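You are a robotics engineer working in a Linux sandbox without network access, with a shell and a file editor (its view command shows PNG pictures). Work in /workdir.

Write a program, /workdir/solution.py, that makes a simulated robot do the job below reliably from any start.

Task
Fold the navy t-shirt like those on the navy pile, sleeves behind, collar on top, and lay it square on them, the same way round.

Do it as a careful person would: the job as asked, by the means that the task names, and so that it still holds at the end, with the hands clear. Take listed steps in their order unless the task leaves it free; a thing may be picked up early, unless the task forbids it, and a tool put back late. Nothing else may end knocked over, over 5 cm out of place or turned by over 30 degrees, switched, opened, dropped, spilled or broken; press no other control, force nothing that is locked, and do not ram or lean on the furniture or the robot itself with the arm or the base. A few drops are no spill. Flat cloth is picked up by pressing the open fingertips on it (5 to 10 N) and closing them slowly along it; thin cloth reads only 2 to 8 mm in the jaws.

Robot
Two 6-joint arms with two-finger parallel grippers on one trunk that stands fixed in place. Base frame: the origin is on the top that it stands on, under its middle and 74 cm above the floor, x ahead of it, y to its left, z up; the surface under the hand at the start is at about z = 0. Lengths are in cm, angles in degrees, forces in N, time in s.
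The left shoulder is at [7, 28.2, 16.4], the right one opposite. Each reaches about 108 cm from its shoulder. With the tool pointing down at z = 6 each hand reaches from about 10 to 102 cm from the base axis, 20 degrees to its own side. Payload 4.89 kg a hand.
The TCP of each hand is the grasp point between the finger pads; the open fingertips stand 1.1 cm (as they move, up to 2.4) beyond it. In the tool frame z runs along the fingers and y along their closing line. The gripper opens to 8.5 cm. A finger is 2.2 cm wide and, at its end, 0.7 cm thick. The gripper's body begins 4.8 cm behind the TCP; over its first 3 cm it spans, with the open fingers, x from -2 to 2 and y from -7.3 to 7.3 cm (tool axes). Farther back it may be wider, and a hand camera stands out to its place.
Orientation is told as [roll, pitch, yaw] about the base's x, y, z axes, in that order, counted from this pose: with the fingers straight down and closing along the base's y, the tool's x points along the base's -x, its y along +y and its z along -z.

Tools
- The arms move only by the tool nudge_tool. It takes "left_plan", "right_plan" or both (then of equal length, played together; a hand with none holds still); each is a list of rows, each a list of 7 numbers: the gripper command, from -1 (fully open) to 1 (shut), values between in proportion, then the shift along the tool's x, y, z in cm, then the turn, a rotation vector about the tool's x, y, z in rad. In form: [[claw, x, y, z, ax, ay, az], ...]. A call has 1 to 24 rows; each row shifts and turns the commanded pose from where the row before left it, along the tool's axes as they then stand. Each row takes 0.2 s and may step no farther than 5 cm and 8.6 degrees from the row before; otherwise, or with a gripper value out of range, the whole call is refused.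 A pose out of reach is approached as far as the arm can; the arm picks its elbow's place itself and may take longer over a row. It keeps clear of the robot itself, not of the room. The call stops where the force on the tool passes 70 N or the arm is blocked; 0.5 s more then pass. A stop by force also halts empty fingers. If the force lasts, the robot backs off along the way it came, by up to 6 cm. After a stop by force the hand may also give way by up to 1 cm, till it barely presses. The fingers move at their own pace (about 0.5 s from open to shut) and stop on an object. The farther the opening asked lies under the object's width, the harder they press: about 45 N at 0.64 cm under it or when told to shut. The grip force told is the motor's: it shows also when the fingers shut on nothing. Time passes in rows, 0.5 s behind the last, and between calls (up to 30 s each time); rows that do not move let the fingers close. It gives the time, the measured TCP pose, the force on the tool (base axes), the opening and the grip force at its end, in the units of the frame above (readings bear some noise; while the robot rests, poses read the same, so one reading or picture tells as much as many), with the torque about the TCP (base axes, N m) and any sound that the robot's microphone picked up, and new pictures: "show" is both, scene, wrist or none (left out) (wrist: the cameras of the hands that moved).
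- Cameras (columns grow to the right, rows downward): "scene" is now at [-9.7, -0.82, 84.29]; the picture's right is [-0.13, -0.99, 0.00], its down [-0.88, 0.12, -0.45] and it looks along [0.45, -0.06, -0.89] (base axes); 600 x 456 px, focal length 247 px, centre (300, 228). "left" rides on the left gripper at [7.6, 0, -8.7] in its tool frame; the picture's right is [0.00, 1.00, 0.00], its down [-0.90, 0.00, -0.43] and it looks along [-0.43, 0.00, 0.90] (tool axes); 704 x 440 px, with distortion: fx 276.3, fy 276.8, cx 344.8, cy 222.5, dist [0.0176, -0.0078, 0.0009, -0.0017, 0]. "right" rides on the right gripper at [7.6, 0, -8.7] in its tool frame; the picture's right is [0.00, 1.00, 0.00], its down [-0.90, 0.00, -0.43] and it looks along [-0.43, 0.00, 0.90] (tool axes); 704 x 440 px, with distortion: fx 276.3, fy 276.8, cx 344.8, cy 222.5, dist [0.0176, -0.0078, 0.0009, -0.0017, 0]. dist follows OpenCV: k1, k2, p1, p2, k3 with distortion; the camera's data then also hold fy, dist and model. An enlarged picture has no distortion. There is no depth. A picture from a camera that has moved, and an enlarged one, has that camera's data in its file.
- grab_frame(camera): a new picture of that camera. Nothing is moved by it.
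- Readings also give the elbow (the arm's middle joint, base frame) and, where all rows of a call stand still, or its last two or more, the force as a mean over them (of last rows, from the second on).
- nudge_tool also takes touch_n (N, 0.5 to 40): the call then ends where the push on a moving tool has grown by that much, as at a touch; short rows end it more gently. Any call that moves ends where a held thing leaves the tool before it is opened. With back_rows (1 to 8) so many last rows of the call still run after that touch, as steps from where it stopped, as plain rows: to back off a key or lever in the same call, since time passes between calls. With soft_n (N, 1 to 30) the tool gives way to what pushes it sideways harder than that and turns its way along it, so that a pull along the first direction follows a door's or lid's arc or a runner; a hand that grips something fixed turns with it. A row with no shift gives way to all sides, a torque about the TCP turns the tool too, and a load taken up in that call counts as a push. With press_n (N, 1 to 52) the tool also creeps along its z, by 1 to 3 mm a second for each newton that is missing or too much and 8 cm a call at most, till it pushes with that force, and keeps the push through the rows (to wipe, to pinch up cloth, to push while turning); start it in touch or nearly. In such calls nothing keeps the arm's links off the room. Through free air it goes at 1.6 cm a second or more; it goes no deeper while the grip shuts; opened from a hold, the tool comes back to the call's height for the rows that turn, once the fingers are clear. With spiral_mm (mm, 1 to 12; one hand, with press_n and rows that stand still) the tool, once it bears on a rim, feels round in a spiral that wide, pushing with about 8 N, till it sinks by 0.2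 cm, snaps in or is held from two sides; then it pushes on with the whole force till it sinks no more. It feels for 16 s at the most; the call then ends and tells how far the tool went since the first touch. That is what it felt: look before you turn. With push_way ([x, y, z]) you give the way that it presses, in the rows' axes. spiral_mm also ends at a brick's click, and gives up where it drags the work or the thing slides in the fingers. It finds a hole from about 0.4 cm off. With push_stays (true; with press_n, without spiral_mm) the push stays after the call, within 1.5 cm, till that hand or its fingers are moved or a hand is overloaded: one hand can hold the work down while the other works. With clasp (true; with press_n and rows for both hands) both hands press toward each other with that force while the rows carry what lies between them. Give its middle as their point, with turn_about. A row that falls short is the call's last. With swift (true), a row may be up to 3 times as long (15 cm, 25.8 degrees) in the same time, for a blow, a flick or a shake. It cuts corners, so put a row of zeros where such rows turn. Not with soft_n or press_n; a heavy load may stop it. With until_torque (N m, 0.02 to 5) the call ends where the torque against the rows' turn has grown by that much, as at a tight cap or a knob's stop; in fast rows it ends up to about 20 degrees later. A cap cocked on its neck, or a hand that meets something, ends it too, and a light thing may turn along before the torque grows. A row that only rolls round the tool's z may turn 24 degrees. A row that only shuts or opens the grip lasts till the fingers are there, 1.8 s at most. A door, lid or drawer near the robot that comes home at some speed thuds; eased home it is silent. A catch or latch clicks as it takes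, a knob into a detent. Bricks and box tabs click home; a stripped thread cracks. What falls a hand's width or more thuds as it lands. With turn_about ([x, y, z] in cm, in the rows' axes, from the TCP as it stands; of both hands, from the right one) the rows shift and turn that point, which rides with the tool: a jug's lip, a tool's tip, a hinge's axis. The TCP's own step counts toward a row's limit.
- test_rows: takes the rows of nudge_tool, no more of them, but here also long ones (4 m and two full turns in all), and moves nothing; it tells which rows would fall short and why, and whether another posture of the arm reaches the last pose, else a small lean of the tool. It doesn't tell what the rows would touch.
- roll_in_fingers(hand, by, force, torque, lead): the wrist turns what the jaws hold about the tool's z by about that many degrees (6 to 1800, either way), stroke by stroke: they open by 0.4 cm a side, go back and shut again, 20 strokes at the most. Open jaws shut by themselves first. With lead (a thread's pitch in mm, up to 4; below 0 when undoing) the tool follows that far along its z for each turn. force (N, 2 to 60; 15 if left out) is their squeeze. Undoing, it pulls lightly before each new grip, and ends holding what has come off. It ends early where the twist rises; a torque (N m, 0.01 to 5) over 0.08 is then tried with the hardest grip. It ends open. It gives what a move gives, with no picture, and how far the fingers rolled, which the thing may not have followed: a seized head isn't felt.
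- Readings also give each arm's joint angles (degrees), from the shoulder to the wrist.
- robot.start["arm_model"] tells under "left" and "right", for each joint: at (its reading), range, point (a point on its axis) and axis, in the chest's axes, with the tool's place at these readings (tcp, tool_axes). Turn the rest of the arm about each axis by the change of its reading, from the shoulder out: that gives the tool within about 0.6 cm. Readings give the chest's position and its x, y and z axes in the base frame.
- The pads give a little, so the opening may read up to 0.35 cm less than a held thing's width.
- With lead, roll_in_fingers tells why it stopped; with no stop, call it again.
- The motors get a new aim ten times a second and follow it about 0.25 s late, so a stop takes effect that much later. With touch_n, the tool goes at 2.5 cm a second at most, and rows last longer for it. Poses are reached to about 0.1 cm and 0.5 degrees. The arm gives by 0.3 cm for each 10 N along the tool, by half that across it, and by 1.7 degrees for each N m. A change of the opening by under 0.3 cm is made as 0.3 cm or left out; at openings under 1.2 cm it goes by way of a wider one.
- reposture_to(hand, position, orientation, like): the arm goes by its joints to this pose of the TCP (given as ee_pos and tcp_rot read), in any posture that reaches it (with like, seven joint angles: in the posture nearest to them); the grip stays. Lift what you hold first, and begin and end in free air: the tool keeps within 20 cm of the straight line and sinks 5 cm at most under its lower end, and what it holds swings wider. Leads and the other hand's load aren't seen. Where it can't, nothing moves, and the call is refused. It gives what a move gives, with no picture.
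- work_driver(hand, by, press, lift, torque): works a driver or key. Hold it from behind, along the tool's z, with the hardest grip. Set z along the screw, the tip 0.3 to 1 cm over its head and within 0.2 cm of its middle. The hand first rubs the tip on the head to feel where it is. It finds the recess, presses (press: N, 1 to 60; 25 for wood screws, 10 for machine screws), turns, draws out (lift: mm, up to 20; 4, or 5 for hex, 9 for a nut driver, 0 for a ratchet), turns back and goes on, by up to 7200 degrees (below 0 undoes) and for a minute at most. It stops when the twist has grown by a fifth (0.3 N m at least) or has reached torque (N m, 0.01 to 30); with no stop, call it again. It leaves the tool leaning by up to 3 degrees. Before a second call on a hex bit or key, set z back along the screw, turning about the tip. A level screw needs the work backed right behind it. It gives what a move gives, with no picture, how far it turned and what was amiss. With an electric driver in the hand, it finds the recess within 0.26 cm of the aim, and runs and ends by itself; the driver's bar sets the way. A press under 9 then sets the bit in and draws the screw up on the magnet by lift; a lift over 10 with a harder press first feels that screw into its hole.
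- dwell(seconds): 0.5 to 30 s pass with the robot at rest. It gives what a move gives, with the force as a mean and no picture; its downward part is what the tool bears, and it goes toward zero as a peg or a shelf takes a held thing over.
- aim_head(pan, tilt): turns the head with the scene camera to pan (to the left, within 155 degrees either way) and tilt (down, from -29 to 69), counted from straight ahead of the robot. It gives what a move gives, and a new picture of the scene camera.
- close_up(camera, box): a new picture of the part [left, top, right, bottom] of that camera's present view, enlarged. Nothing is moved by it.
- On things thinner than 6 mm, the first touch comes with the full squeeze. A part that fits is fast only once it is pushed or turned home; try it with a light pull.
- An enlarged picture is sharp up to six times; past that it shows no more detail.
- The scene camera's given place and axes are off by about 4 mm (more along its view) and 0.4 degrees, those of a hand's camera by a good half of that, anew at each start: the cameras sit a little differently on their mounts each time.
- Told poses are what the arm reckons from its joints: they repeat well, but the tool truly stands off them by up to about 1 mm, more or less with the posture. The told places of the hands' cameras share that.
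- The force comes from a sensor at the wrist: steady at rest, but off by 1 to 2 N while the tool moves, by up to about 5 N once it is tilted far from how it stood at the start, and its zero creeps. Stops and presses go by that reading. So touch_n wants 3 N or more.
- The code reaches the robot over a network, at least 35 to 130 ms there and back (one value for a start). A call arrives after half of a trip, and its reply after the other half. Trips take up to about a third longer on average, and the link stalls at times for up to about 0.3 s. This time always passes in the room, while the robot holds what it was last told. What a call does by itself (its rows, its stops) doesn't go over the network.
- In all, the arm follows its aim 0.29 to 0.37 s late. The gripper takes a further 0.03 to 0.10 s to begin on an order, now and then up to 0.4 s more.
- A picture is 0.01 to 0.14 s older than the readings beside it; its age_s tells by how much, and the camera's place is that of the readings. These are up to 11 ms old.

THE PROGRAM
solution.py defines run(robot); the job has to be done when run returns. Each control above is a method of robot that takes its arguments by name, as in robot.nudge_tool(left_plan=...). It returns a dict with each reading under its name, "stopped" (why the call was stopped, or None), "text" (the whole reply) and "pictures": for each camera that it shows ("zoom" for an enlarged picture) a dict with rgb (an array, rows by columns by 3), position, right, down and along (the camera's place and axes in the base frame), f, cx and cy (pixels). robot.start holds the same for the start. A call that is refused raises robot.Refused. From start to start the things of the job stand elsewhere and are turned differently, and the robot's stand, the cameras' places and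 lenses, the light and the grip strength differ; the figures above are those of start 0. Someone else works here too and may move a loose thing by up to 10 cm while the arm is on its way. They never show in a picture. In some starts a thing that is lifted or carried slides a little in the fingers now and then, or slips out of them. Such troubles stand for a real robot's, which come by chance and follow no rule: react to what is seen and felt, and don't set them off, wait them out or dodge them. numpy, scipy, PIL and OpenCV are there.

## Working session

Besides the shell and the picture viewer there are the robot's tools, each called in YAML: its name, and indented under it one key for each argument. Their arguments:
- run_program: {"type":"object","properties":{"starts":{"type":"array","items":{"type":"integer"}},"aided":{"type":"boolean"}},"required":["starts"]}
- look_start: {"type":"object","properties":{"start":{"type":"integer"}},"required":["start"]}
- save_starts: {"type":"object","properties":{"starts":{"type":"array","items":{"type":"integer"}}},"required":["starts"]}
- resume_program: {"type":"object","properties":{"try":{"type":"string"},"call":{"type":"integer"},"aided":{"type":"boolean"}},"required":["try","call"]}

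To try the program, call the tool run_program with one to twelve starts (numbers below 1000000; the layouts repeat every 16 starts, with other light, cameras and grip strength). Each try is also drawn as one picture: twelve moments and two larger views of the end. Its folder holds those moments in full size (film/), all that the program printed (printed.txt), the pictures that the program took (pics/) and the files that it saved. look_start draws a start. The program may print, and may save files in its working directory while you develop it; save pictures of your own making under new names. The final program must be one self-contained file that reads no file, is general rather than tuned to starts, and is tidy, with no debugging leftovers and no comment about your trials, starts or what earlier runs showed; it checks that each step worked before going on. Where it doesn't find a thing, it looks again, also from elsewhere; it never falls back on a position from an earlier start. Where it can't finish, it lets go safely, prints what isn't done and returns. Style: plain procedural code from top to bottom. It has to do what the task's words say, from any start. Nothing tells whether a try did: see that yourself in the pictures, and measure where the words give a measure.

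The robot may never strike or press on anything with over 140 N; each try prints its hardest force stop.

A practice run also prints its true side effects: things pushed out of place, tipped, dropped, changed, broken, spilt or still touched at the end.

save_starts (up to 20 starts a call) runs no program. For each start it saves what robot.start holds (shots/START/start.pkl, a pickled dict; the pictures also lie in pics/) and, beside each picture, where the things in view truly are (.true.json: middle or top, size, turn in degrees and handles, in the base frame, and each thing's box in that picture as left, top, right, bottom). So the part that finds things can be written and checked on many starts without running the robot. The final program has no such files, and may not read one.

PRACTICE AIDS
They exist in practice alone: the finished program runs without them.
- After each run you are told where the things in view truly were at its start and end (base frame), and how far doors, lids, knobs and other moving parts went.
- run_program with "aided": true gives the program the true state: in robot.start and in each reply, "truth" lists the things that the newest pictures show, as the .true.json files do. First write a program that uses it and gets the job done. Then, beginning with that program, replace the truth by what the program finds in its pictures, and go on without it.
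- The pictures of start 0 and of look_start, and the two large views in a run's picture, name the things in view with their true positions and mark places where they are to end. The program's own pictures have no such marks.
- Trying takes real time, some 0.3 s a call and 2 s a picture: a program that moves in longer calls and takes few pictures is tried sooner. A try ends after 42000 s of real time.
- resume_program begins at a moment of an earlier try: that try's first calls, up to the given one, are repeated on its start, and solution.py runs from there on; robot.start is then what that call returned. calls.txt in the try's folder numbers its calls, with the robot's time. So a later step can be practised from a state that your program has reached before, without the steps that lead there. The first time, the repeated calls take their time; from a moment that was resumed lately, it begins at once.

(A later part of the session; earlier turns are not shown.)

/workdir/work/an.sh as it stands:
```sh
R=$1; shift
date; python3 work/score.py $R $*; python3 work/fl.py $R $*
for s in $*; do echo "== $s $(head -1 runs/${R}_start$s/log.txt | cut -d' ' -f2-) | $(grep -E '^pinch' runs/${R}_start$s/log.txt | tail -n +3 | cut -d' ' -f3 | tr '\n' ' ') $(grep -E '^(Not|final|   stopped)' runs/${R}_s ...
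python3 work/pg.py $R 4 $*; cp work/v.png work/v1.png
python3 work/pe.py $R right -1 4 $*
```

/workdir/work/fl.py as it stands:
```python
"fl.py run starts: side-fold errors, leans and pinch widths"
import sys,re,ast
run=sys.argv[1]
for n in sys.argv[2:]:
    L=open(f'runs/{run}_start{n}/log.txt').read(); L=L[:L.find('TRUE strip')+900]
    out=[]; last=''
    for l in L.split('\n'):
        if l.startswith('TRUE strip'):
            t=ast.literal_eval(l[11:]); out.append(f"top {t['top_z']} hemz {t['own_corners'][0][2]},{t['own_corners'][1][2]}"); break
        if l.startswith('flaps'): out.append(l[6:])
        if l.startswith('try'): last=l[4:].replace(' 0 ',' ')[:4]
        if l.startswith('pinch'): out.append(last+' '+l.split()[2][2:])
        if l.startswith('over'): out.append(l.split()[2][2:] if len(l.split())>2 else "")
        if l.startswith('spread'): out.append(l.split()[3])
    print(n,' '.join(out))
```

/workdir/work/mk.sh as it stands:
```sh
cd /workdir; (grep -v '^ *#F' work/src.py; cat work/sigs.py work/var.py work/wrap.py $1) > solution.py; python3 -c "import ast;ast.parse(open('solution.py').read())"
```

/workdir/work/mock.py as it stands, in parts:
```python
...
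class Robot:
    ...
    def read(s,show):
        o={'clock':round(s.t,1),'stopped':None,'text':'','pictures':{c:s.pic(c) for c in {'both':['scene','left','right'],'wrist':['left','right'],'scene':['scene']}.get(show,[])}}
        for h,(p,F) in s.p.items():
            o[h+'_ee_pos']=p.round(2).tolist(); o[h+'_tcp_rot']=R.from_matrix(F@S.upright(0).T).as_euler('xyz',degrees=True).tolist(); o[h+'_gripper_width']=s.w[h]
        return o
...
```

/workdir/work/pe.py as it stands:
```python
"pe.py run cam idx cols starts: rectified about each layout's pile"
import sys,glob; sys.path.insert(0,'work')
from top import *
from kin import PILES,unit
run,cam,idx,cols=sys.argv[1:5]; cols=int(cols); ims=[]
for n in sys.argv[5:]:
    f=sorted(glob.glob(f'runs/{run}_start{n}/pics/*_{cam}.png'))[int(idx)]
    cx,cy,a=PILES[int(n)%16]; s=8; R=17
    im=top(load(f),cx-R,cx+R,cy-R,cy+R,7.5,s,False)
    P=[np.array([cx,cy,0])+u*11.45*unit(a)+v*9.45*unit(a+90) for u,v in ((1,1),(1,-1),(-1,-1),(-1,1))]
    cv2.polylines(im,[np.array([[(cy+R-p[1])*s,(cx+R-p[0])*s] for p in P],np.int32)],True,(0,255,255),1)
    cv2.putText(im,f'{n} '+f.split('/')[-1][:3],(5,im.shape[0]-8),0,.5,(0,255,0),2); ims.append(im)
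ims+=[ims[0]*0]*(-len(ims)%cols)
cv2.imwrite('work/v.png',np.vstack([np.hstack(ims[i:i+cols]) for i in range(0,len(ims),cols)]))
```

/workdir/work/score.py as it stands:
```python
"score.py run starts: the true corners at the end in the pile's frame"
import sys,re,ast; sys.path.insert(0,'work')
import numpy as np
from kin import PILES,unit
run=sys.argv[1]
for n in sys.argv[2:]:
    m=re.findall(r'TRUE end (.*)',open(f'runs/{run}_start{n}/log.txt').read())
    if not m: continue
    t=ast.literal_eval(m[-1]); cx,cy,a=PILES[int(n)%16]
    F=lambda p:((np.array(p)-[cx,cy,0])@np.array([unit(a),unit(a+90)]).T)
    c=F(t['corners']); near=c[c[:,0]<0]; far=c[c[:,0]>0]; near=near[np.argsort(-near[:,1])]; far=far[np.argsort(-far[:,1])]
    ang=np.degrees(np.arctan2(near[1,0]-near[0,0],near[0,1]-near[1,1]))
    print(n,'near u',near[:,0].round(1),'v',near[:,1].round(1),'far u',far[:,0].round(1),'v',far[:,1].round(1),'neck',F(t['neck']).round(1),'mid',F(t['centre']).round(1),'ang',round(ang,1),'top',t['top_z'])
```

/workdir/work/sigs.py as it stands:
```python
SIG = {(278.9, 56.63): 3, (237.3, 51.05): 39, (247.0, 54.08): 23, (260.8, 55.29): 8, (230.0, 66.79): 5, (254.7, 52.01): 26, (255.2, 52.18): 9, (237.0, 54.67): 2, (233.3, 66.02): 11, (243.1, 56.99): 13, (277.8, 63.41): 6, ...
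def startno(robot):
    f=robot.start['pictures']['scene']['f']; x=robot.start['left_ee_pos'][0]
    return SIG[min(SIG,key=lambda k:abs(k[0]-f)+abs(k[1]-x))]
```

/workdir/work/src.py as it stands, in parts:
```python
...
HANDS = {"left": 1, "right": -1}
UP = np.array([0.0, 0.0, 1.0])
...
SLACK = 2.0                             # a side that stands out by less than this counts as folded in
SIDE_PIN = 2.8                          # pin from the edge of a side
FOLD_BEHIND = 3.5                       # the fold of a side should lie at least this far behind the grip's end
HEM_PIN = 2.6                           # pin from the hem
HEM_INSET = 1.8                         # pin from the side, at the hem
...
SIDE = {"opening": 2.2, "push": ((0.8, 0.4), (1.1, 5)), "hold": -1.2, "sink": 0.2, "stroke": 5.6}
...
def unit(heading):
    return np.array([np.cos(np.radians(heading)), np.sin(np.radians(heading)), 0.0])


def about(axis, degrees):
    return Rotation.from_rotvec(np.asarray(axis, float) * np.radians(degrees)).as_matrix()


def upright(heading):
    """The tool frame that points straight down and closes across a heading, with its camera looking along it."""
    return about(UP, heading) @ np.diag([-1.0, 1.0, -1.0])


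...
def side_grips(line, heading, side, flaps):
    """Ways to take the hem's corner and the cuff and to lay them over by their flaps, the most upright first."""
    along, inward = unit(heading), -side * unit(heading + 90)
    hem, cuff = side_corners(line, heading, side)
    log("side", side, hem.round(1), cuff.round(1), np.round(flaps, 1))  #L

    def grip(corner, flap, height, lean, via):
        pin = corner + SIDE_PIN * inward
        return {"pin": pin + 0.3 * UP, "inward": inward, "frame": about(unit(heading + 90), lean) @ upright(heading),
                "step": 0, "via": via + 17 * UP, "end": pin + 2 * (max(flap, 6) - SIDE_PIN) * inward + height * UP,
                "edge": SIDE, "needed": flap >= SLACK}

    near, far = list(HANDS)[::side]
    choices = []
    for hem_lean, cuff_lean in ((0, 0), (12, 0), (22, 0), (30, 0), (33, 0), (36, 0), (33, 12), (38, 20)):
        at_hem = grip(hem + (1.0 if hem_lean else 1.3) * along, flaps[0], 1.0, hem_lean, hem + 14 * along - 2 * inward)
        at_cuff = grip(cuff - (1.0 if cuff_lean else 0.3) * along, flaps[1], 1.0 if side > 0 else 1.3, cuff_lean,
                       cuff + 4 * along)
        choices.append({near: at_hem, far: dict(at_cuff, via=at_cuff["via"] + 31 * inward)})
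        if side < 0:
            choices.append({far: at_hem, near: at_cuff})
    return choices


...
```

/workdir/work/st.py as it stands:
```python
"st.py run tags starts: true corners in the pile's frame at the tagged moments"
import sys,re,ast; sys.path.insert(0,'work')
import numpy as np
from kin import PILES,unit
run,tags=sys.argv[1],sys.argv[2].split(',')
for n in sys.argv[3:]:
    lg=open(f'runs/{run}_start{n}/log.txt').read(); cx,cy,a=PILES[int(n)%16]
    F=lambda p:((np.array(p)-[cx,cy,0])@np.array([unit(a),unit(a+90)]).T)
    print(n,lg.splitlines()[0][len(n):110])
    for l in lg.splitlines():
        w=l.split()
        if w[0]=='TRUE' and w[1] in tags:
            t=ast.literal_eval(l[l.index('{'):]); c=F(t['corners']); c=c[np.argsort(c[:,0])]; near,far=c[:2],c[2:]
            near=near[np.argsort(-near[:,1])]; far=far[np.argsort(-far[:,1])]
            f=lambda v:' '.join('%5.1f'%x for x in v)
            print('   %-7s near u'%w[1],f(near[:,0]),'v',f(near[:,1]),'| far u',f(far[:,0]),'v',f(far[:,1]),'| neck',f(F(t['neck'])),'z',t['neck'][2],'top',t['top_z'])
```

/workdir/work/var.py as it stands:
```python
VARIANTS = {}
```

```bash
cd /workdir; python3 - <<'E'
s=open('work/src.py').read()
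s=s.replace('''FOLD_BEHIND = 3.5                       # the fold of a side should lie at least this far behind the grip's end
''','''LEAST_FLAP = 7.1                        # a narrower flap is too stiff to turn over cleanly
FOLD_BEHIND = 4.0                       # the fold of a side should lie at least this far behind the grip's end
''')
old=s[s.index('        pin = corner + SIDE_PIN * inward\n'):s.index('    near, far = list(HANDS)')]
new='''        pin, span = corner + SIDE_PIN * inward, 2 * (max(flap, LEAST_FLAP) - SIDE_PIN)
        return {"pin": pin + 0.3 * UP, "inward": inward, "frame": about(unit(heading + 90), lean) @ upright(heading),
                "step": 0, "via": via + 17 * UP, "end": pin + span * inward + height * UP, "edge": SIDE,
                "needed": flap >= SLACK}

'''
s=s.replace(old,new)
open('work/src.py','w').write(s)
E
sh work/mk.sh; python3 work/mock.py 100 | tail -2
```

```text
Not done: the t-shirt does not lie chest up on the pile
```

run_program:
  starts: [58,61,63,56,70,71,68,69,66,67,59,62]
  aided: true

```text
start 58: the program ran to its end; ended at 129 s after 60 calls; force stops 0; side effects: none; picture: runs/045_start58/film.png
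truly, at the start (base frame, cm): navy t-shirt middle [38.1, 2.0, 0.2], its own corners (two of the hem, then the upper outer ends) [[15.0, -14.7, 0.2], [15.0, 18.6, 0.2], [49.6, 27.2, 0.3], [49.6, -23.2, 0.3]], the middle of its top edge [58.4, 2.0, 0.2], 100% lying open; folded red t-shirt middle [36.5, 40.8, 3.1], turned -89.0 degrees; folded red t-shirt middle [36.9, 40.1, 1.0], turned -91.0 degrees; mailing bags pack middle [62.5, 45.0, 1.8], turned -90.0 degrees; tissue paper pack middle [62.5, -41.0, 1.8], turned -90.0 degrees; folded navy t-shirt middle [29.9, -35.4, 5.2], turned -69.0 degrees; folded navy t-shirt middle [29.8, -35.7, 3.1], turned -68.0 degrees; folded navy t-shirt middle [30.6, -35.8, 1.0], turned -70.0 degrees
truly, at the end (base frame, cm): navy t-shirt middle [28.4, -35.9, 7.5], its own corners (two of the hem, then the upper outer ends) [[35.5, -28.8, 7.1], [39.9, -38.2, 7.1], [28.2, -31.7, 8.1], [33.1, -37.6, 7.0]], the middle of its top edge [38.8, -32.9, 6.4], 28% lying open; folded navy t-shirt middle [29.9, -35.4, 5.2], turned -69.0 degrees; folded navy t-shirt middle [29.8, -35.7, 3.1], turned -68.0 degrees; folded navy t-shirt middle [30.6, -35.8, 1.0], turned -70.0 degrees; tissue paper pack middle [62.5, -41.0, 1.8], turned -90.0 degrees

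start 61: the program ran to its end; ended at 135 s after 61 calls; force stops 0; side effects: none; picture: runs/045_start61/film.png
truly, at the start (base frame, cm): navy t-shirt middle [38.1, 2.0, 0.2], its own corners (two of the hem, then the upper outer ends) [[15.0, -14.7, 0.2], [15.0, 18.6, 0.2], [49.6, 27.2, 0.3], [49.6, -23.2, 0.3]], the middle of its top edge [58.4, 2.0, 0.2], 100% lying open; mailing bags pack middle [62.5, 45.0, 1.8], turned -90.0 degrees; tissue paper pack middle [62.5, -41.0, 1.8], turned -90.0 degrees; folded red t-shirt middle [36.5, 40.8, 3.1], turned -89.0 degrees; folded red t-shirt middle [36.9, 40.1, 1.0], turned -91.0 degrees; folded navy t-shirt middle [32.7, -40.5, 5.2], turned -113.0 degrees; folded navy t-shirt middle [32.4, -40.3, 3.1], turned -112.0 degrees
truly, at the end (base frame, cm): navy t-shirt middle [32.5, -40.3, 7.4], its own corners (two of the hem, then the upper outer ends) [[43.3, -40.1, 7.2], [39.4, -46.5, 7.7], [35.4, -36.5, 7.8], [34.7, -45.6, 7.3]], the middle of its top edge [42.3, -45.3, 6.8], 28% lying open; folded navy t-shirt middle [32.7, -40.5, 5.2], turned -113.0 degrees; folded navy t-shirt middle [32.4, -40.3, 3.1], turned -112.0 degrees; folded navy t-shirt middle [32.7, -40.8, 1.0], turned -115.0 degrees; tissue paper pack middle [62.5, -41.0, 1.8], turned -90.0 degrees; microfibre lens cloth middle [28.1, -81.2, 16.1], its own corners [[18.3, -72.8, 16.2], [19.6, -90.5, 16.1], [37.3, -89.3, 16.2], [36.0, -71.7, 16.1]], 100% lying open; lens cleaner bottle middle [61.8, -77.0, 21.4], turned -70.0 degrees

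start 63: the program ran to its end; ended at 131 s after 65 calls; force stops 0; side effects: none; picture: runs/045_start63/film.png
truly, at the start (base frame, cm): navy t-shirt middle [38.1, 12.0, 0.2], its own corners (two of the hem, then the upper outer ends) [[15.0, -4.7, 0.2], [15.0, 28.6, 0.2], [49.6, 37.2, 0.3], [49.6, -13.2, 0.3]], the middle of its top edge [58.4, 12.0, 0.2], 100% lying open; mailing bags pack middle [62.5, 55.0, 1.8], turned -90.0 degrees; tissue paper pack middle [62.5, -31.0, 1.8], turned -90.0 degrees; folded red t-shirt middle [36.5, 50.8, 3.1], turned -89.0 degrees; folded red t-shirt middle [36.9, 50.1, 1.0], turned -91.0 degrees; folded navy t-shirt middle [27.4, -25.9, 5.2], turned -89.0 degrees; folded navy t-shirt middle [27.5, -25.7, 3.1], turned -88.0 degrees
truly, at the end (base frame, cm): navy t-shirt middle [25.9, -26.4, 7.4], its own corners (two of the hem, then the upper outer ends) [[35.1, -21.3, 7.2], [33.5, -31.5, 7.2], [25.3, -22.4, 7.5], [29.7, -29.7, 7.0]], the middle of its top edge [37.0, -26.4, 6.4], 28% lying open; folded navy t-shirt middle [27.4, -25.9, 5.2], turned -89.0 degrees; folded navy t-shirt middle [27.5, -25.7, 3.1], turned -87.0 degrees; folded navy t-shirt middle [28.0, -26.5, 1.0], turned -90.0 degrees; tissue paper pack middle [62.5, -31.0, 1.8], turned -90.0 degrees

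start 56: the program ran to its end; ended at 127 s after 68 calls; force stops 0; side effects: none; picture: runs/045_start56/film.png
truly, at the start (base frame, cm): navy t-shirt middle [38.1, 12.0, 0.2], its own corners (two of the hem, then the upper outer ends) [[15.0, -4.7, 0.2], [15.0, 28.6, 0.2], [49.6, 37.2, 0.3], [49.6, -13.2, 0.3]], the middle of its top edge [58.4, 12.0, 0.2], 100% lying open; folded red t-shirt middle [36.5, 50.8, 3.1], turned -89.0 degrees; folded red t-shirt middle [36.9, 50.1, 1.0], turned -91.0 degrees; mailing bags pack middle [62.5, 55.0, 1.8], turned -90.0 degrees; tissue paper pack middle [62.5, -31.0, 1.8], turned -90.0 degrees; folded navy t-shirt middle [23.5, -22.7, 5.2], turned -104.0 degrees
truly, at the end (base frame, cm): navy t-shirt middle [22.3, -22.8, 7.4], its own corners (two of the hem, then the upper outer ends) [[33.3, -22.1, 7.8], [30.5, -28.8, 7.2], [24.9, -19.0, 7.8], [23.7, -28.4, 7.2]], the middle of its top edge [32.7, -25.4, 6.8], 27% lying open; folded navy t-shirt middle [23.5, -22.8, 5.2], turned -104.0 degrees; folded navy t-shirt middle [23.3, -23.3, 3.1], turned -103.0 degrees; folded navy t-shirt middle [23.7, -23.8, 1.0], turned -105.0 degrees; tissue paper pack middle [62.5, -31.0, 1.8], turned -90.0 degrees

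start 70: the program ran to its end; ended at 129 s after 65 calls; force stops 0; side effects: none; picture: runs/045_start70/film.png
truly, at the start (base frame, cm): navy t-shirt middle [38.1, 12.0, 0.2], its own corners (two of the hem, then the upper outer ends) [[15.0, -4.7, 0.2], [15.0, 28.6, 0.2], [49.6, 37.2, 0.3], [49.6, -13.2, 0.3]], the middle of its top edge [58.4, 12.0, 0.2], 100% lying open; tissue paper pack middle [62.5, -31.0, 1.8], turned -90.0 degrees; folded navy t-shirt middle [35.1, -27.0, 5.2], turned -95.0 degrees; mailing bags pack middle [62.5, 55.0, 1.8], turned -90.0 degrees; folded navy t-shirt middle [34.9, -27.3, 3.1], turned -94.0 degrees; folded navy t-shirt middle [35.4, -28.1, 1.0], turned -97.0 degrees; folded red t-shirt middle [36.5, 50.8, 3.1], turned -89.0 degrees; folded red t-shirt middle [36.9, 50.1, 1.0], turned -91.0 degrees
truly, at the end (base frame, cm): navy t-shirt middle [33.0, -26.5, 7.6], its own corners (two of the hem, then the upper outer ends) [[42.0, -23.6, 7.2], [40.7, -29.8, 7.1], [36.0, -22.0, 7.8], [35.9, -30.7, 7.2]], the middle of its top edge [43.8, -27.9, 6.4], 27% lying open; folded navy t-shirt middle [35.1, -27.0, 5.2], turned -95.0 degrees; folded navy t-shirt middle [34.9, -27.3, 3.1], turned -94.0 degrees; folded navy t-shirt middle [35.4, -28.1, 1.0], turned -97.0 degrees; tissue paper pack middle [62.5, -31.0, 1.8], turned -90.0 degrees

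start 71: the program ran to its end; ended at 134 s after 60 calls; force stops 0; side effects: none; picture: runs/045_start71/film.png
truly, at the start (base frame, cm): navy t-shirt middle [38.1, 2.0, 0.2], its own corners (two of the hem, then the upper outer ends) [[15.0, -14.7, 0.2], [15.0, 18.6, 0.2], [49.6, 27.2, 0.3], [49.6, -23.2, 0.3]], the middle of its top edge [58.4, 2.0, 0.2], 100% lying open; folded navy t-shirt middle [37.2, -39.5, 5.2], turned -102.0 degrees; folded navy t-shirt middle [37.0, -40.1, 3.1], turned -101.0 degrees; tissue paper pack middle [62.5, -41.0, 1.8], turned -90.0 degrees; folded navy t-shirt middle [37.4, -40.6, 1.0], turned -104.0 degrees; folded red t-shirt middle [36.5, 40.8, 3.1], turned -89.0 degrees; folded red t-shirt middle [36.9, 40.1, 1.0], turned -91.0 degrees; mailing bags pack middle [62.5, 45.0, 1.8], turned -90.0 degrees
truly, at the end (base frame, cm): navy t-shirt middle [35.8, -39.6, 7.6], its own corners (two of the hem, then the upper outer ends) [[46.1, -38.9, 7.4], [44.2, -44.6, 7.2], [38.7, -35.5, 7.8], [38.5, -44.8, 7.2]], the middle of its top edge [46.8, -41.3, 6.5], 26% lying open; folded navy t-shirt middle [37.2, -39.5, 5.2], turned -102.0 degrees; folded navy t-shirt middle [37.0, -40.1, 3.1], turned -101.0 degrees; folded navy t-shirt middle [37.4, -40.6, 1.0], turned -104.0 degrees; tissue paper pack middle [62.5, -41.0, 1.8], turned -90.0 degrees; lens cleaner pump middle [61.8, -77.0, 28.0], slid to -0.0 (shut 0.0, open 0.6); lens cleaner bottle middle [61.8, -77.0, 21.4], turned -70.0 degrees
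truly, parts that move: lens cleaner pump slides from 0 (shut) to 6 (open) mm: -0 at the start, -0 to -0 on the way, -0 at the end

start 68: the program ran to its end; ended at 130 s after 62 calls; force stops 0; side effects: none; picture: runs/045_start68/film.png
truly, at the start (base frame, cm): navy t-shirt middle [38.1, 7.0, 0.2], its own corners (two of the hem, then the upper outer ends) [[15.0, -9.7, 0.2], [15.0, 23.6, 0.2], [49.6, 32.2, 0.3], [49.6, -18.2, 0.3]], the middle of its top edge [58.4, 7.0, 0.2], 100% lying open; mailing bags pack middle [62.5, 50.0, 1.8], turned -90.0 degrees; tissue paper pack middle [62.5, -36.0, 1.8], turned -90.0 degrees; folded red t-shirt middle [36.5, 45.8, 3.1], turned -89.0 degrees; folded red t-shirt middle [36.9, 45.1, 1.0], turned -91.0 degrees; folded navy t-shirt middle [26.6, -32.5, 5.2], turned -71.0 degrees; folded navy t-shirt middle [26.5, -32.7, 3.1], turned -70.0 degrees; folded navy t-shirt middle [27.3, -32.8, 1.0], turned -72.0 degrees
truly, at the end (base frame, cm): navy t-shirt middle [26.2, -33.0, 7.4], its own corners (two of the hem, then the upper outer ends) [[33.8, -25.3, 7.1], [35.4, -33.4, 7.4], [24.9, -28.7, 8.6], [29.0, -36.1, 6.8]], the middle of its top edge [36.6, -29.8, 6.8], 28% lying open; folded navy t-shirt middle [26.6, -32.5, 5.2], turned -71.0 degrees; folded navy t-shirt middle [26.5, -32.7, 3.1], turned -70.0 degrees; folded navy t-shirt middle [27.3, -32.8, 1.0], turned -72.0 degrees; tissue paper pack middle [62.5, -36.0, 1.8], turned -90.0 degrees

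start 69: the program ran to its end; ended at 126 s after 66 calls; force stops 0; side effects: none; picture: runs/045_start69/film.png
truly, at the start (base frame, cm): navy t-shirt middle [38.1, -8.0, 0.2], its own corners (two of the hem, then the upper outer ends) [[15.0, -24.7, 0.2], [15.0, 8.6, 0.2], [49.6, 17.2, 0.3], [49.6, -33.2, 0.3]], the middle of its top edge [58.4, -8.0, 0.2], 100% lying open; mailing bags pack middle [62.5, 35.0, 1.8], turned -90.0 degrees; folded red t-shirt middle [36.5, 30.8, 3.1], turned -89.0 degrees; tissue paper pack middle [62.5, -51.0, 1.8], turned -90.0 degrees; folded red t-shirt middle [36.9, 30.1, 1.0], turned -91.0 degrees; folded navy t-shirt middle [29.7, -48.2, 5.2], turned -105.0 degrees; folded navy t-shirt middle [29.4, -48.6, 3.1], turned -103.0 degrees; folded navy t-shirt middle [29.9, -49.1, 1.0], turned -106.0 degrees
truly, at the end (base frame, cm): navy t-shirt middle [29.2, -48.2, 7.3], its own corners (two of the hem, then the upper outer ends) [[40.0, -47.6, 7.2], [37.0, -54.4, 7.8], [30.9, -44.0, 7.8], [31.5, -53.4, 7.0]], the middle of its top edge [39.1, -51.7, 7.1], 27% lying open; folded navy t-shirt middle [29.7, -48.2, 5.2], turned -105.0 degrees; folded navy t-shirt middle [29.4, -48.6, 3.1], turned -103.0 degrees; folded navy t-shirt middle [29.9, -49.1, 1.0], turned -106.0 degrees; tissue paper pack middle [62.5, -51.0, 1.8], turned -90.0 degrees; microfibre lens cloth middle [28.1, -91.2, 16.1], its own corners [[18.3, -82.8, 16.2], [19.6, -100.5, 16.1], [37.3, -99.3, 16.2], [36.0, -81.7, 16.1]], 100% lying open

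start 66: the program ran to its end; ended at 129 s after 60 calls; force stops 0; side effects: none; picture: runs/045_start66/film.png
truly, at the start (base frame, cm): navy t-shirt middle [38.1, 2.0, 0.2], its own corners (two of the hem, then the upper outer ends) [[15.0, -14.7, 0.2], [15.0, 18.6, 0.2], [49.6, 27.2, 0.3], [49.6, -23.2, 0.3]], the middle of its top edge [58.4, 2.0, 0.2], 100% lying open; mailing bags pack middle [62.5, 45.0, 1.8], turned -90.0 degrees; folded red t-shirt middle [36.5, 40.8, 3.1], turned -89.0 degrees; folded red t-shirt middle [36.9, 40.1, 1.0], turned -91.0 degrees; tissue paper pack middle [62.5, -41.0, 1.8], turned -90.0 degrees; folded navy t-shirt middle [34.6, -39.6, 5.2], turned -102.0 degrees; folded navy t-shirt middle [34.4, -40.2, 3.1], turned -101.0 degrees; folded navy t-shirt middle [34.8, -40.7, 1.0], turned -103.0 degrees
truly, at the end (base frame, cm): navy t-shirt middle [33.2, -39.6, 7.6], its own corners (two of the hem, then the upper outer ends) [[42.6, -37.7, 7.2], [40.9, -44.1, 7.4], [35.2, -35.6, 8.4], [36.1, -44.3, 7.6]], the middle of its top edge [44.1, -42.1, 6.5], 27% lying open; folded navy t-shirt middle [34.6, -39.6, 5.2], turned -102.0 degrees; folded navy t-shirt middle [34.4, -40.2, 3.1], turned -101.0 degrees; folded navy t-shirt middle [34.8, -40.7, 1.0], turned -103.0 degrees; tissue paper pack middle [62.5, -41.0, 1.8], turned -90.0 degrees; lens cleaner pump middle [61.8, -77.0, 28.0], slid to -0.0 (shut 0.0, open 0.6); lens cleaner bottle middle [61.8, -77.0, 21.4], turned -70.0 degrees; microfibre lens cloth middle [28.1, -81.2, 16.1], its own corners [[18.3, -72.8, 16.2], [19.6, -90.5, 16.1], [37.3, -89.3, 16.2], [36.0, -71.7, 16.1]], 100% lying open
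truly, parts that move: lens cleaner pump slides from 0 (shut) to 6 (open) mm: -0 at the start, -0 to -0 on the way, -0 at the end

start 67: the program ran to its end; ended at 125 s after 65 calls; force stops 0; side effects: none; picture: runs/045_start67/film.png
truly, at the start (base frame, cm): navy t-shirt middle [38.1, 12.0, 0.2], its own corners (two of the hem, then the upper outer ends) [[15.0, -4.7, 0.2], [15.0, 28.6, 0.2], [49.6, 37.2, 0.3], [49.6, -13.2, 0.3]], the middle of its top edge [58.4, 12.0, 0.2], 100% lying open; mailing bags pack middle [62.5, 55.0, 1.8], turned -90.0 degrees; folded red t-shirt middle [36.5, 50.8, 3.1], turned -89.0 degrees; folded red t-shirt middle [36.9, 50.1, 1.0], turned -91.0 degrees; tissue paper pack middle [62.5, -31.0, 1.8], turned -90.0 degrees; folded navy t-shirt middle [26.6, -24.3, 5.2], turned -78.0 degrees; folded navy t-shirt middle [26.6, -23.9, 3.1], turned -77.0 degrees; folded navy t-shirt middle [27.3, -24.2, 1.0], turned -80.0 degrees
truly, at the end (base frame, cm): navy t-shirt middle [26.3, -25.1, 7.5], its own corners (two of the hem, then the upper outer ends) [[35.3, -19.7, 7.3], [37.2, -27.5, 7.5], [26.8, -20.5, 7.9], [30.6, -29.4, 7.5]], the middle of its top edge [36.3, -22.1, 7.1], 26% lying open; folded navy t-shirt middle [26.6, -24.3, 5.2], turned -78.0 degrees; folded navy t-shirt middle [26.6, -23.9, 3.1], turned -77.0 degrees; folded navy t-shirt middle [27.3, -24.2, 1.0], turned -80.0 degrees; tissue paper pack middle [62.5, -31.0, 1.8], turned -90.0 degrees

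start 59: the program ran to its end; ended at 138 s after 64 calls; force stops 0; side effects: none; picture: runs/045_start59/film.png
truly, at the start (base frame, cm): navy t-shirt middle [38.1, -3.0, 0.2], its own corners (two of the hem, then the upper outer ends) [[15.0, -19.7, 0.2], [15.0, 13.6, 0.2], [49.6, 22.2, 0.3], [49.6, -28.2, 0.3]], the middle of its top edge [58.4, -3.0, 0.2], 100% lying open; tissue paper pack middle [62.5, -46.0, 1.8], turned -90.0 degrees; folded navy t-shirt middle [38.3, -39.4, 5.2], turned -96.0 degrees; folded navy t-shirt middle [38.1, -39.9, 3.1], turned -95.0 degrees; folded navy t-shirt middle [38.6, -40.7, 1.0], turned -98.0 degrees; folded red t-shirt middle [36.5, 35.8, 3.1], turned -89.0 degrees; mailing bags pack middle [62.5, 40.0, 1.8], turned -90.0 degrees; folded red t-shirt middle [36.9, 35.1, 1.0], turned -91.0 degrees
truly, at the end (base frame, cm): navy t-shirt middle [37.7, -39.1, 7.4], its own corners (two of the hem, then the upper outer ends) [[47.8, -36.6, 7.3], [47.3, -44.2, 7.5], [38.6, -35.2, 7.9], [40.4, -44.4, 7.2]], the middle of its top edge [48.6, -39.7, 6.4], 27% lying open; folded navy t-shirt middle [38.3, -39.5, 5.2], turned -97.0 degrees; folded navy t-shirt middle [38.1, -39.9, 3.1], turned -95.0 degrees; folded navy t-shirt middle [38.6, -40.7, 1.0], turned -98.0 degrees; tissue paper pack middle [62.5, -46.0, 1.8], turned -90.0 degrees

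start 62: the program ran to its end; ended at 146 s after 72 calls; force stops 0; side effects: none; picture: runs/045_start62/film.png
truly, at the start (base frame, cm): navy t-shirt middle [38.1, 12.0, 0.2], its own corners (two of the hem, then the upper outer ends) [[15.0, -4.7, 0.2], [15.0, 28.6, 0.2], [49.6, 37.2, 0.3], [49.6, -13.2, 0.3]], the middle of its top edge [58.4, 12.0, 0.2], 100% lying open; folded red t-shirt middle [36.5, 50.8, 3.1], turned -89.0 degrees; mailing bags pack middle [62.5, 55.0, 1.8], turned -90.0 degrees; folded red t-shirt middle [36.9, 50.1, 1.0], turned -91.0 degrees; tissue paper pack middle [62.5, -31.0, 1.8], turned -90.0 degrees; folded navy t-shirt middle [24.2, -20.6, 5.2], turned -109.0 degrees; folded navy t-shirt middle [23.9, -20.7, 3.1], turned -108.0 degrees; folded navy t-shirt middle [24.3, -21.2, 1.0], turned -110.0 degrees
truly, at the end (base frame, cm): navy t-shirt middle [23.7, -20.8, 7.4], its own corners (two of the hem, then the upper outer ends) [[34.6, -20.9, 7.6], [31.6, -27.8, 7.2], [25.7, -17.6, 7.7], [24.7, -26.8, 7.1]], the middle of its top edge [34.0, -23.4, 7.5], 27% lying open; folded navy t-shirt middle [24.2, -20.6, 5.2], turned -109.0 degrees; folded navy t-shirt middle [23.9, -20.7, 3.1], turned -108.0 degrees; folded navy t-shirt middle [24.3, -21.2, 1.0], turned -110.0 degrees; tissue paper pack middle [62.5, -31.0, 1.8], turned -90.0 degrees; folded red t-shirt middle [36.5, 50.8, 3.1], turned -89.0 degrees; folded red t-shirt middle [36.9, 50.1, 1.0], turned -91.0 degrees
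```

```bash
cd /workdir; S="58 61 63 56 70 71 68 69 66 67 59 62"; sh work/an.sh 045 $S | grep -v '^[0-9]* \['; python3 work/sq.py 045; for s in $S; do echo "$s: $(grep -E '^(room|drawn|collar|end pose|try)' runs/045_start$s/log.txt | cut -c1-40| sed 's/room //; s/t=.*//; s/slice(None, None, None)//' | tr '\n' ';')"; done
```

```text
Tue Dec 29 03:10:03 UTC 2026
58 near u [-10.5 -11.5] v [10. -9.] far u [8.8 8.4] v [  9.4 -10.4] neck [ 9.2 -0.9] mid [-1.6  0.1] ang -2.9 top 9.7
61 near u [-9.8 -9.8] v [ 9.8 -9.2] far u [9.8 9.7] v [ 9.8 -9.1] neck [10.7 -0.7] mid [-0.3  0.1] ang 0.1 top 9.6
63 near u [-11.4 -10.7] v [  8.6 -10.2] far u [8.7 9.3] v [ 9.4 -8.9] neck [ 9.6 -0.7] mid [-1.5 -0.5] ang 2.0 top 9.8
56 near u [-10.1 -10.8] v [ 9.9 -9. ] far u [9.1 8.6] v [ 8.9 -9.6] neck [ 9.6 -0.4] mid [-1.1 -0.4] ang -2.0 top 9.7
70 near u [-11.4 -10. ] v [ 9.6 -9.2] far u [8.4 8.3] v [ 9.4 -8.3] neck [ 8.7 -0.1] mid [-2.1  0.3] ang 4.1 top 9.9
71 near u [-10.6 -10.7] v [ 8.3 -9.5] far u [8.8 8.6] v [ 9.  -9.2] neck [9.8 0.2] mid [-1.3 -0.4] ang -0.3 top 9.7
68 near u [-10.2 -10. ] v [  9. -10.] far u [9.7 9.4] v [ 9.9 -9.6] neck [10.3 -0.7] mid [-0.5 -0.3] ang 0.7 top 10.8
69 near u [ -9.7 -10.1] v [ 9.5 -9.3] far u [ 9.7 10.1] v [ 9.5 -9. ] neck [10.  -0.9] mid [-0.5 -0.1] ang -1.3 top 10.4
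66 near u [-10.4 -10. ] v [ 9.1 -9.7] far u [8.5 8.7] v [ 8.6 -9.1] neck [ 9.8 -0.5] mid [-1.4 -0.3] ang 1.3 top 10.2
67 near u [-9.9 -9.7] v [ 7.9 -9.8] far u [ 9.4 10.3] v [ 9.2 -9.4] neck [9.9 0.1] mid [-0.5 -0.7] ang 0.4 top 10.0
59 near u [-10.2 -10.5] v [ 9.9 -8.8] far u [9.4 9. ] v [ 9.6 -9.3] neck [10.3  0.8] mid [-0.6  0.2] ang -1.0 top 9.4
62 near u [ -9.5 -10.1] v [ 9.1 -8.4] far u [10.2  9.8] v [ 9.3 -9.5] neck [10.2  0.5] mid [-0.4 -0.4] ang -2.0 top 9.7
== 58 {} | w=0.16,0.31 w=0.86,0.86  final 1.3 0.8 
== 61 {} | w=0.36,0.36 w=0.88,0.79  final 0.7 0.7 
== 63 {} | w=0.25,0.32 w=0.86,0.86  final 1.0 1.0 
== 56 {} | w=0.29,0.39 w=0.88,0.81  final 0.7 0.1 
== 70 {} | w=0.28,0.28 w=0.76,0.76  final 1.2 0.8 
== 71 {} | w=0.37,0.31 w=0.85,0.85  final 0.5 0.3 
== 68 {} | w=0.36,0.36 w=1.0,0.88  final 1.0 1.0 
== 69 {} | w=0.31,0.31 w=0.85,0.82  final 0.7 0.1 
== 66 {} | w=0.29,0.36 w=0.96,0.79  final 0.8 0.5 
== 67 {} | w=0.36,0.32 w=0.88,0.84  final 0.6 0.7 
== 59 {} | w=0.36,0.36 w=0.92,0.87  final 0.4 0.6 
== 62 {} | w=0.45,0.39 w=0.84,0.75  final 0.4 0.8 
 56 hem err -0.5 -0.5 cuff err -0.6 -0.7 lost  2.8 z 1.5 1.6 | hem lost  2.8 slant  4.6 top 3.4 12 {}
 58 hem err -0.6  0.2 cuff err -1.1  0.0 lost  3.7 z 1.1 1.0 | hem lost  2.6 slant  1.5 top 3.9 4 {}
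 59 hem err -0.5 -0.4 cuff err -0.5 -1.1 lost  3.1 z 1.8 1.7 | hem lost  2.8 slant  2.5 top 3.6 8 {}
 61 hem err -0.6 -0.1 cuff err -1.0 -0.5 lost  2.2 z 1.6 1.5 | hem lost  2.9 slant  4.9 top 3.2 6 {}
 62 hem err  0.1 -0.4 cuff err -0.4 -1.0 lost  2.8 z 1.1 1.0 | hem lost  2.1 slant  1.9 top 3.1 34 {}
 63 hem err -0.8  0.4 cuff err -1.4 -0.1 lost  2.9 z 1.6 1.1 | hem lost  3.4 slant  3.1 top 3.4 1 {}
 66 hem err -0.8 -0.6 cuff err -1.2 -0.5 lost  3.0 z 1.6 1.6 | hem lost  3.0 slant  3.9 top 3.2 4 {}
 67 hem err -0.7 -1.2 cuff err -0.9 -1.0 lost  3.7 z 1.5 1.7 | hem lost  1.8 slant  1.6 top 3.2 34 {}
 68 hem err -0.6  0.5 cuff err -1.1 -0.8 lost  2.6 z 1.8 1.1 | hem lost  2.9 slant  0.3 top 3.3 34 {}
 69 hem err -0.7 -0.6 cuff err -1.4 -0.7 lost  1.8 z 1.7 1.8 | hem lost  3.5 slant  2.1 top 3.4 34 {}
 70 hem err -0.6 -0.6 cuff err -1.4 -0.2 lost  2.7 z 1.4 1.7 | hem lost  2.8 slant  1.2 top 3.1 23 {}
 71 hem err -0.9 -0.6 cuff err -0.7 -1.0 lost  2.7 z 1.6 1.7 | hem lost  2.9 slant  0.3 top 3.8 9 {}
045 mean [-0.6 -0.3 -1.  -0.6  2.8  1.5  1.5  2.8  2.3  3.4] sd [0.2 0.5 0.3 0.4 0.5 0.2 0.3 0.5 1.5 0.3]
58: try 0 0 left;left 1559 4.4;right 2141 7.9;try 0 0 right;right 1736 5.9;left 1811 8.0;try 0 0 left;end pose 0 ;end pose 0 ;collar 0.05;
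61: try 0 0 left;left 1049 4.4;right 2141 7.9;try 0 0 right;right 1528 4.6;left 1725 8.0;try 0 0 left;end pose 0 ;end pose 6 ;collar 0.02;
63: try 33 0 left;left 1011 4.5;right 2133 7.9;try 0 0 right;right 1554 5.4;left 1922 8.0;try 8 0 left;end pose 0 ;end pose 0 ;collar 0.05;
56: try 33 0 left;left 1014 4.5;right 2141 7.9;try 0 0 right;right 1551 4.7;left 1744 8.0;try 8 0 left;end pose 6 ;end pose 6 ;collar 0.0;
70: try 33 0 left;left 1100 4.8;right 2123 7.9;try 0 0 right;right 1341 4.2;left 1883 8.0;try 8 0 left;end pose 0 ;end pose 0 ;collar 0.06;
71: try 0 0 left;left 1440 4.2;right 2140 7.9;try 0 0 right;right 1337 4.1;left 1717 8.0;try 0 0 left;end pose 0 ;end pose 0 ;collar 0.03;
68: try 12 0 left;left 774 4.8;right 2141 7.9;try 0 0 right;right 1637 5.6;left 1793 8.0;try 0 0 left;end pose 6 ;end pose 0 ;collar 0.06;
69: try 0 0 left;left 1314 4.4;right 2132 7.9;try 12 0 right;right 967 4.6;left 1752 8.0;try 0 0 left;end pose 10 ;end pose 10 ;collar 0.03;
66: try 0 0 left;left 1413 4.3;right 2140 7.9;try 0 0 right;right 1615 4.5;left 1864 8.0;try 0 0 left;end pose 0 ;end pose 0 ;collar 0.09;
67: try 33 0 left;left 1167 4.5;right 2139 7.9;try 0 0 right;right 1526 4.4;left 1816 8.0;try 8 0 left;end pose 0 ;end pose 0 ;collar 0.06;
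59: try 0 0 left;left 1664 4.8;right 2133 7.9;try 0 0 right;right 1343 4.3;left 1659 8.0;try 0 0 left;end pose 0 ;end pose 0 ;collar 0.08;
62: try 33 0 left;left 1307 5.5;right 2140 7.9;try 0 0 right;right 1633 5.1;left 1766 8.0;try 8 0 left;end pose 0 ;end pose 0 ;collar 0.31;collar 0.03;
```

View /workdir/work/v.png

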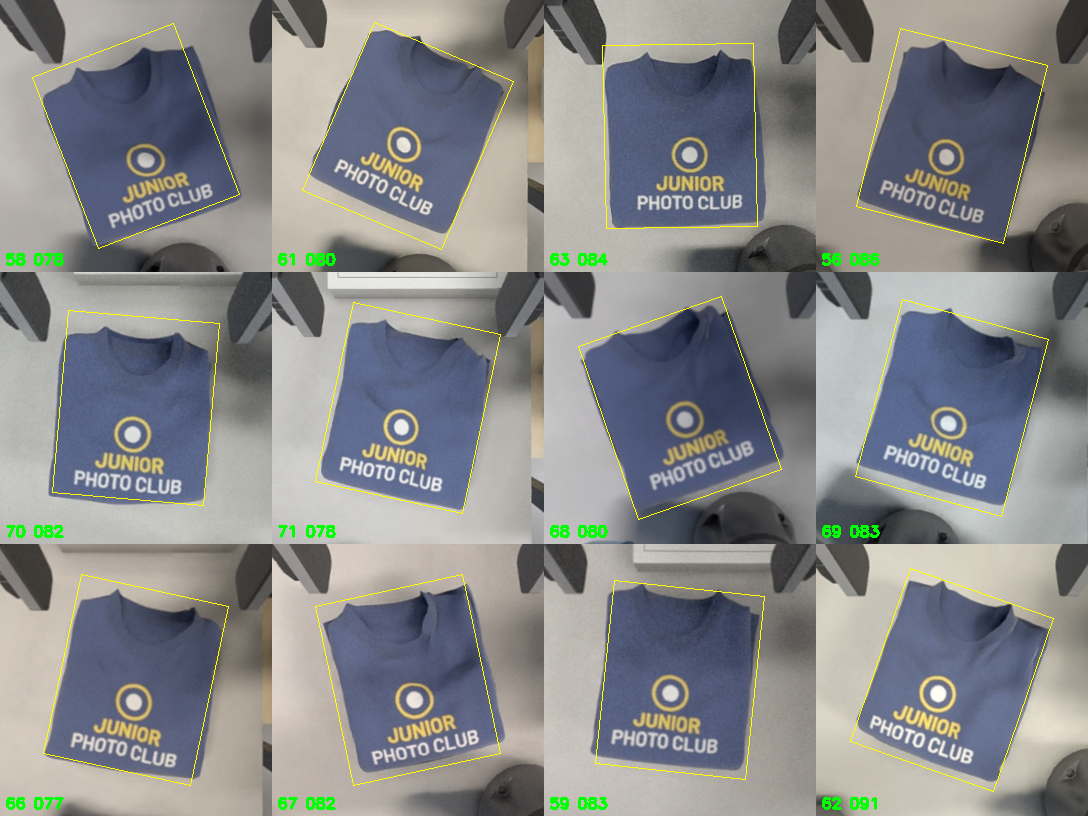

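```bash
cd /workdir; python3 work/st.py 045 laid,freed,end 68 69 67 62; for s in 68 69 67 62 66 59; do grep -E '^(neck|touch|spread)' runs/045_start$s/log.txt | tail -3 | cut -c1-120; done; python3 - <<'E'
from PIL import Image
import glob
o=Image.new('RGB',(4*450,2*450))
for i,s in enumerate((68,69,67,62)):
    fs=sorted(glob.glob(f'runs/045_start{s}/pics/*_right.png'))[-2:]
    for j,f in enumerate(fs):
        im=Image.open(f)
        box=(235,40,465,270) if j else (145,40,375,270)
        m=im.crop(box).resize((450,450),Image.LANCZOS).point(lambda v:min(255,int(255*(v/255)**0.7))).rotate(180)
        o.paste(m,(i*450,j*450))
o.save('work/v.png')
E
```

```text
68  {}
   laid    near u -10.5 -10.0 v   8.7 -10.3 | far u   6.3   6.4 v   9.1  -9.5 | neck   3.4  -0.3 z 8.2 top 11.0
   freed   near u -10.3 -10.0 v   9.1 -10.0 | far u   9.7   9.3 v   9.9  -9.5 | neck   4.6  -0.0 z 9.4 top 12.1
   end     near u -10.2 -10.0 v   9.0 -10.0 | far u   9.7   9.4 v   9.9  -9.6 | neck  10.3  -0.7 z 6.8 top 10.8
69  {}
   laid    near u  -9.9 -10.4 v   9.5  -9.4 | far u   6.2   5.6 v   8.8  -9.9 | neck   3.1  -0.6 z 7.8 top 11.1
   freed   near u  -9.7 -10.2 v   9.5  -9.4 | far u   9.5  10.2 v   9.3  -8.8 | neck   4.2  -0.3 z 9.1 top 11.7
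   end     near u  -9.7 -10.1 v   9.5  -9.3 | far u   9.7  10.1 v   9.5  -9.0 | neck  10.0  -0.9 z 7.1 top 10.4
67  {}
   laid    near u  -9.8  -9.7 v   7.9  -9.8 | far u   5.1   5.4 v   8.5  -9.6 | neck   2.3  -0.6 z 8.3 top 11.8
   freed   near u  -9.9  -9.7 v   7.9  -9.8 | far u   9.4  10.2 v   9.1  -9.5 | neck   3.7  -0.2 z 9.3 top 12.1
   end     near u  -9.9  -9.7 v   7.9  -9.8 | far u   9.4  10.3 v   9.2  -9.4 | neck   9.9   0.1 z 7.1 top 10.0
62  {}
   laid    near u  -9.4 -10.2 v   9.1  -8.5 | far u   5.7   5.3 v   8.6 -10.1 | neck   2.4   0.3 z 8.5 top 11.3
   freed   near u  -9.5 -10.1 v   9.1  -8.4 | far u  10.3   9.9 v   9.2  -9.4 | neck   4.0   0.5 z 9.2 top 11.5
   end     near u  -9.5 -10.1 v   9.1  -8.5 | far u  10.2   9.8 v   9.3  -9.5 | neck   6.7   0.4 z 9.1 top 10.0
   end     near u  -9.5 -10.1 v   9.1  -8.4 | far u  10.2   9.8 v   9.3  -9.5 | neck  10.2   0.5 z 7.5 top 9.7
neck [ 4.7 -5.6] 0.8 1.1
touch t=114.3 w=0.88,0.85 z=10.46,10.55 
spread t=123.8 w=5.28,5.36 z=9.29,9.22  [(4.1, -1.1, 0.18), (4.9, -2.7, 0.07)]
neck [ 4.9 -5.4] 1.8 1.3
touch t=111.3 w=0.82,0.75 z=10.33,10.26 
spread t=120.4 w=5.37,5.41 z=9.3,9.29  [(5.6, -1.7, 0.15), (5.6, -1.4, 0.21)]
neck [ 4.  -6.1] 0.0 0.5
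touch t=110.3 w=0.84,0.76 z=10.5,10.42 
spread t=118.7 w=5.36,5.36 z=9.24,9.27  [(5.1, -1.7, 0.18), (6.6, -1.6, 0.14)]
touch t=114.1 w=0.72,0.72 z=10.38,10.23 
spread t=123.0 w=5.4,5.31 z=9.21,9.28  [(4.6, -2.3, 0.2), (5.9, -2.5, 0.11)]
spread t=140.5 w=7.2,7.23 z=8.7,8.8  [(6.0, -2.3, 0.24), (6.6, -2.7, 0.2)]
neck [ 5.1 -5.3] 1.9 0.7
touch t=113.5 w=0.89,0.77 z=10.22,10.22 
spread t=122.4 w=5.35,5.35 z=9.2,9.2  [(5.3, -3.0, 0.14), (5.1, -1.0, 0.28)]
neck [ 4.4 -6.3] 0.1 1.2
touch t=121.7 w=0.84,0.84 z=10.27,10.26 
spread t=131.3 w=5.15,5.4 z=9.21,9.24  [(7.6, -2.5, 0.39), (5.8, -0.9, 0.22)]
```

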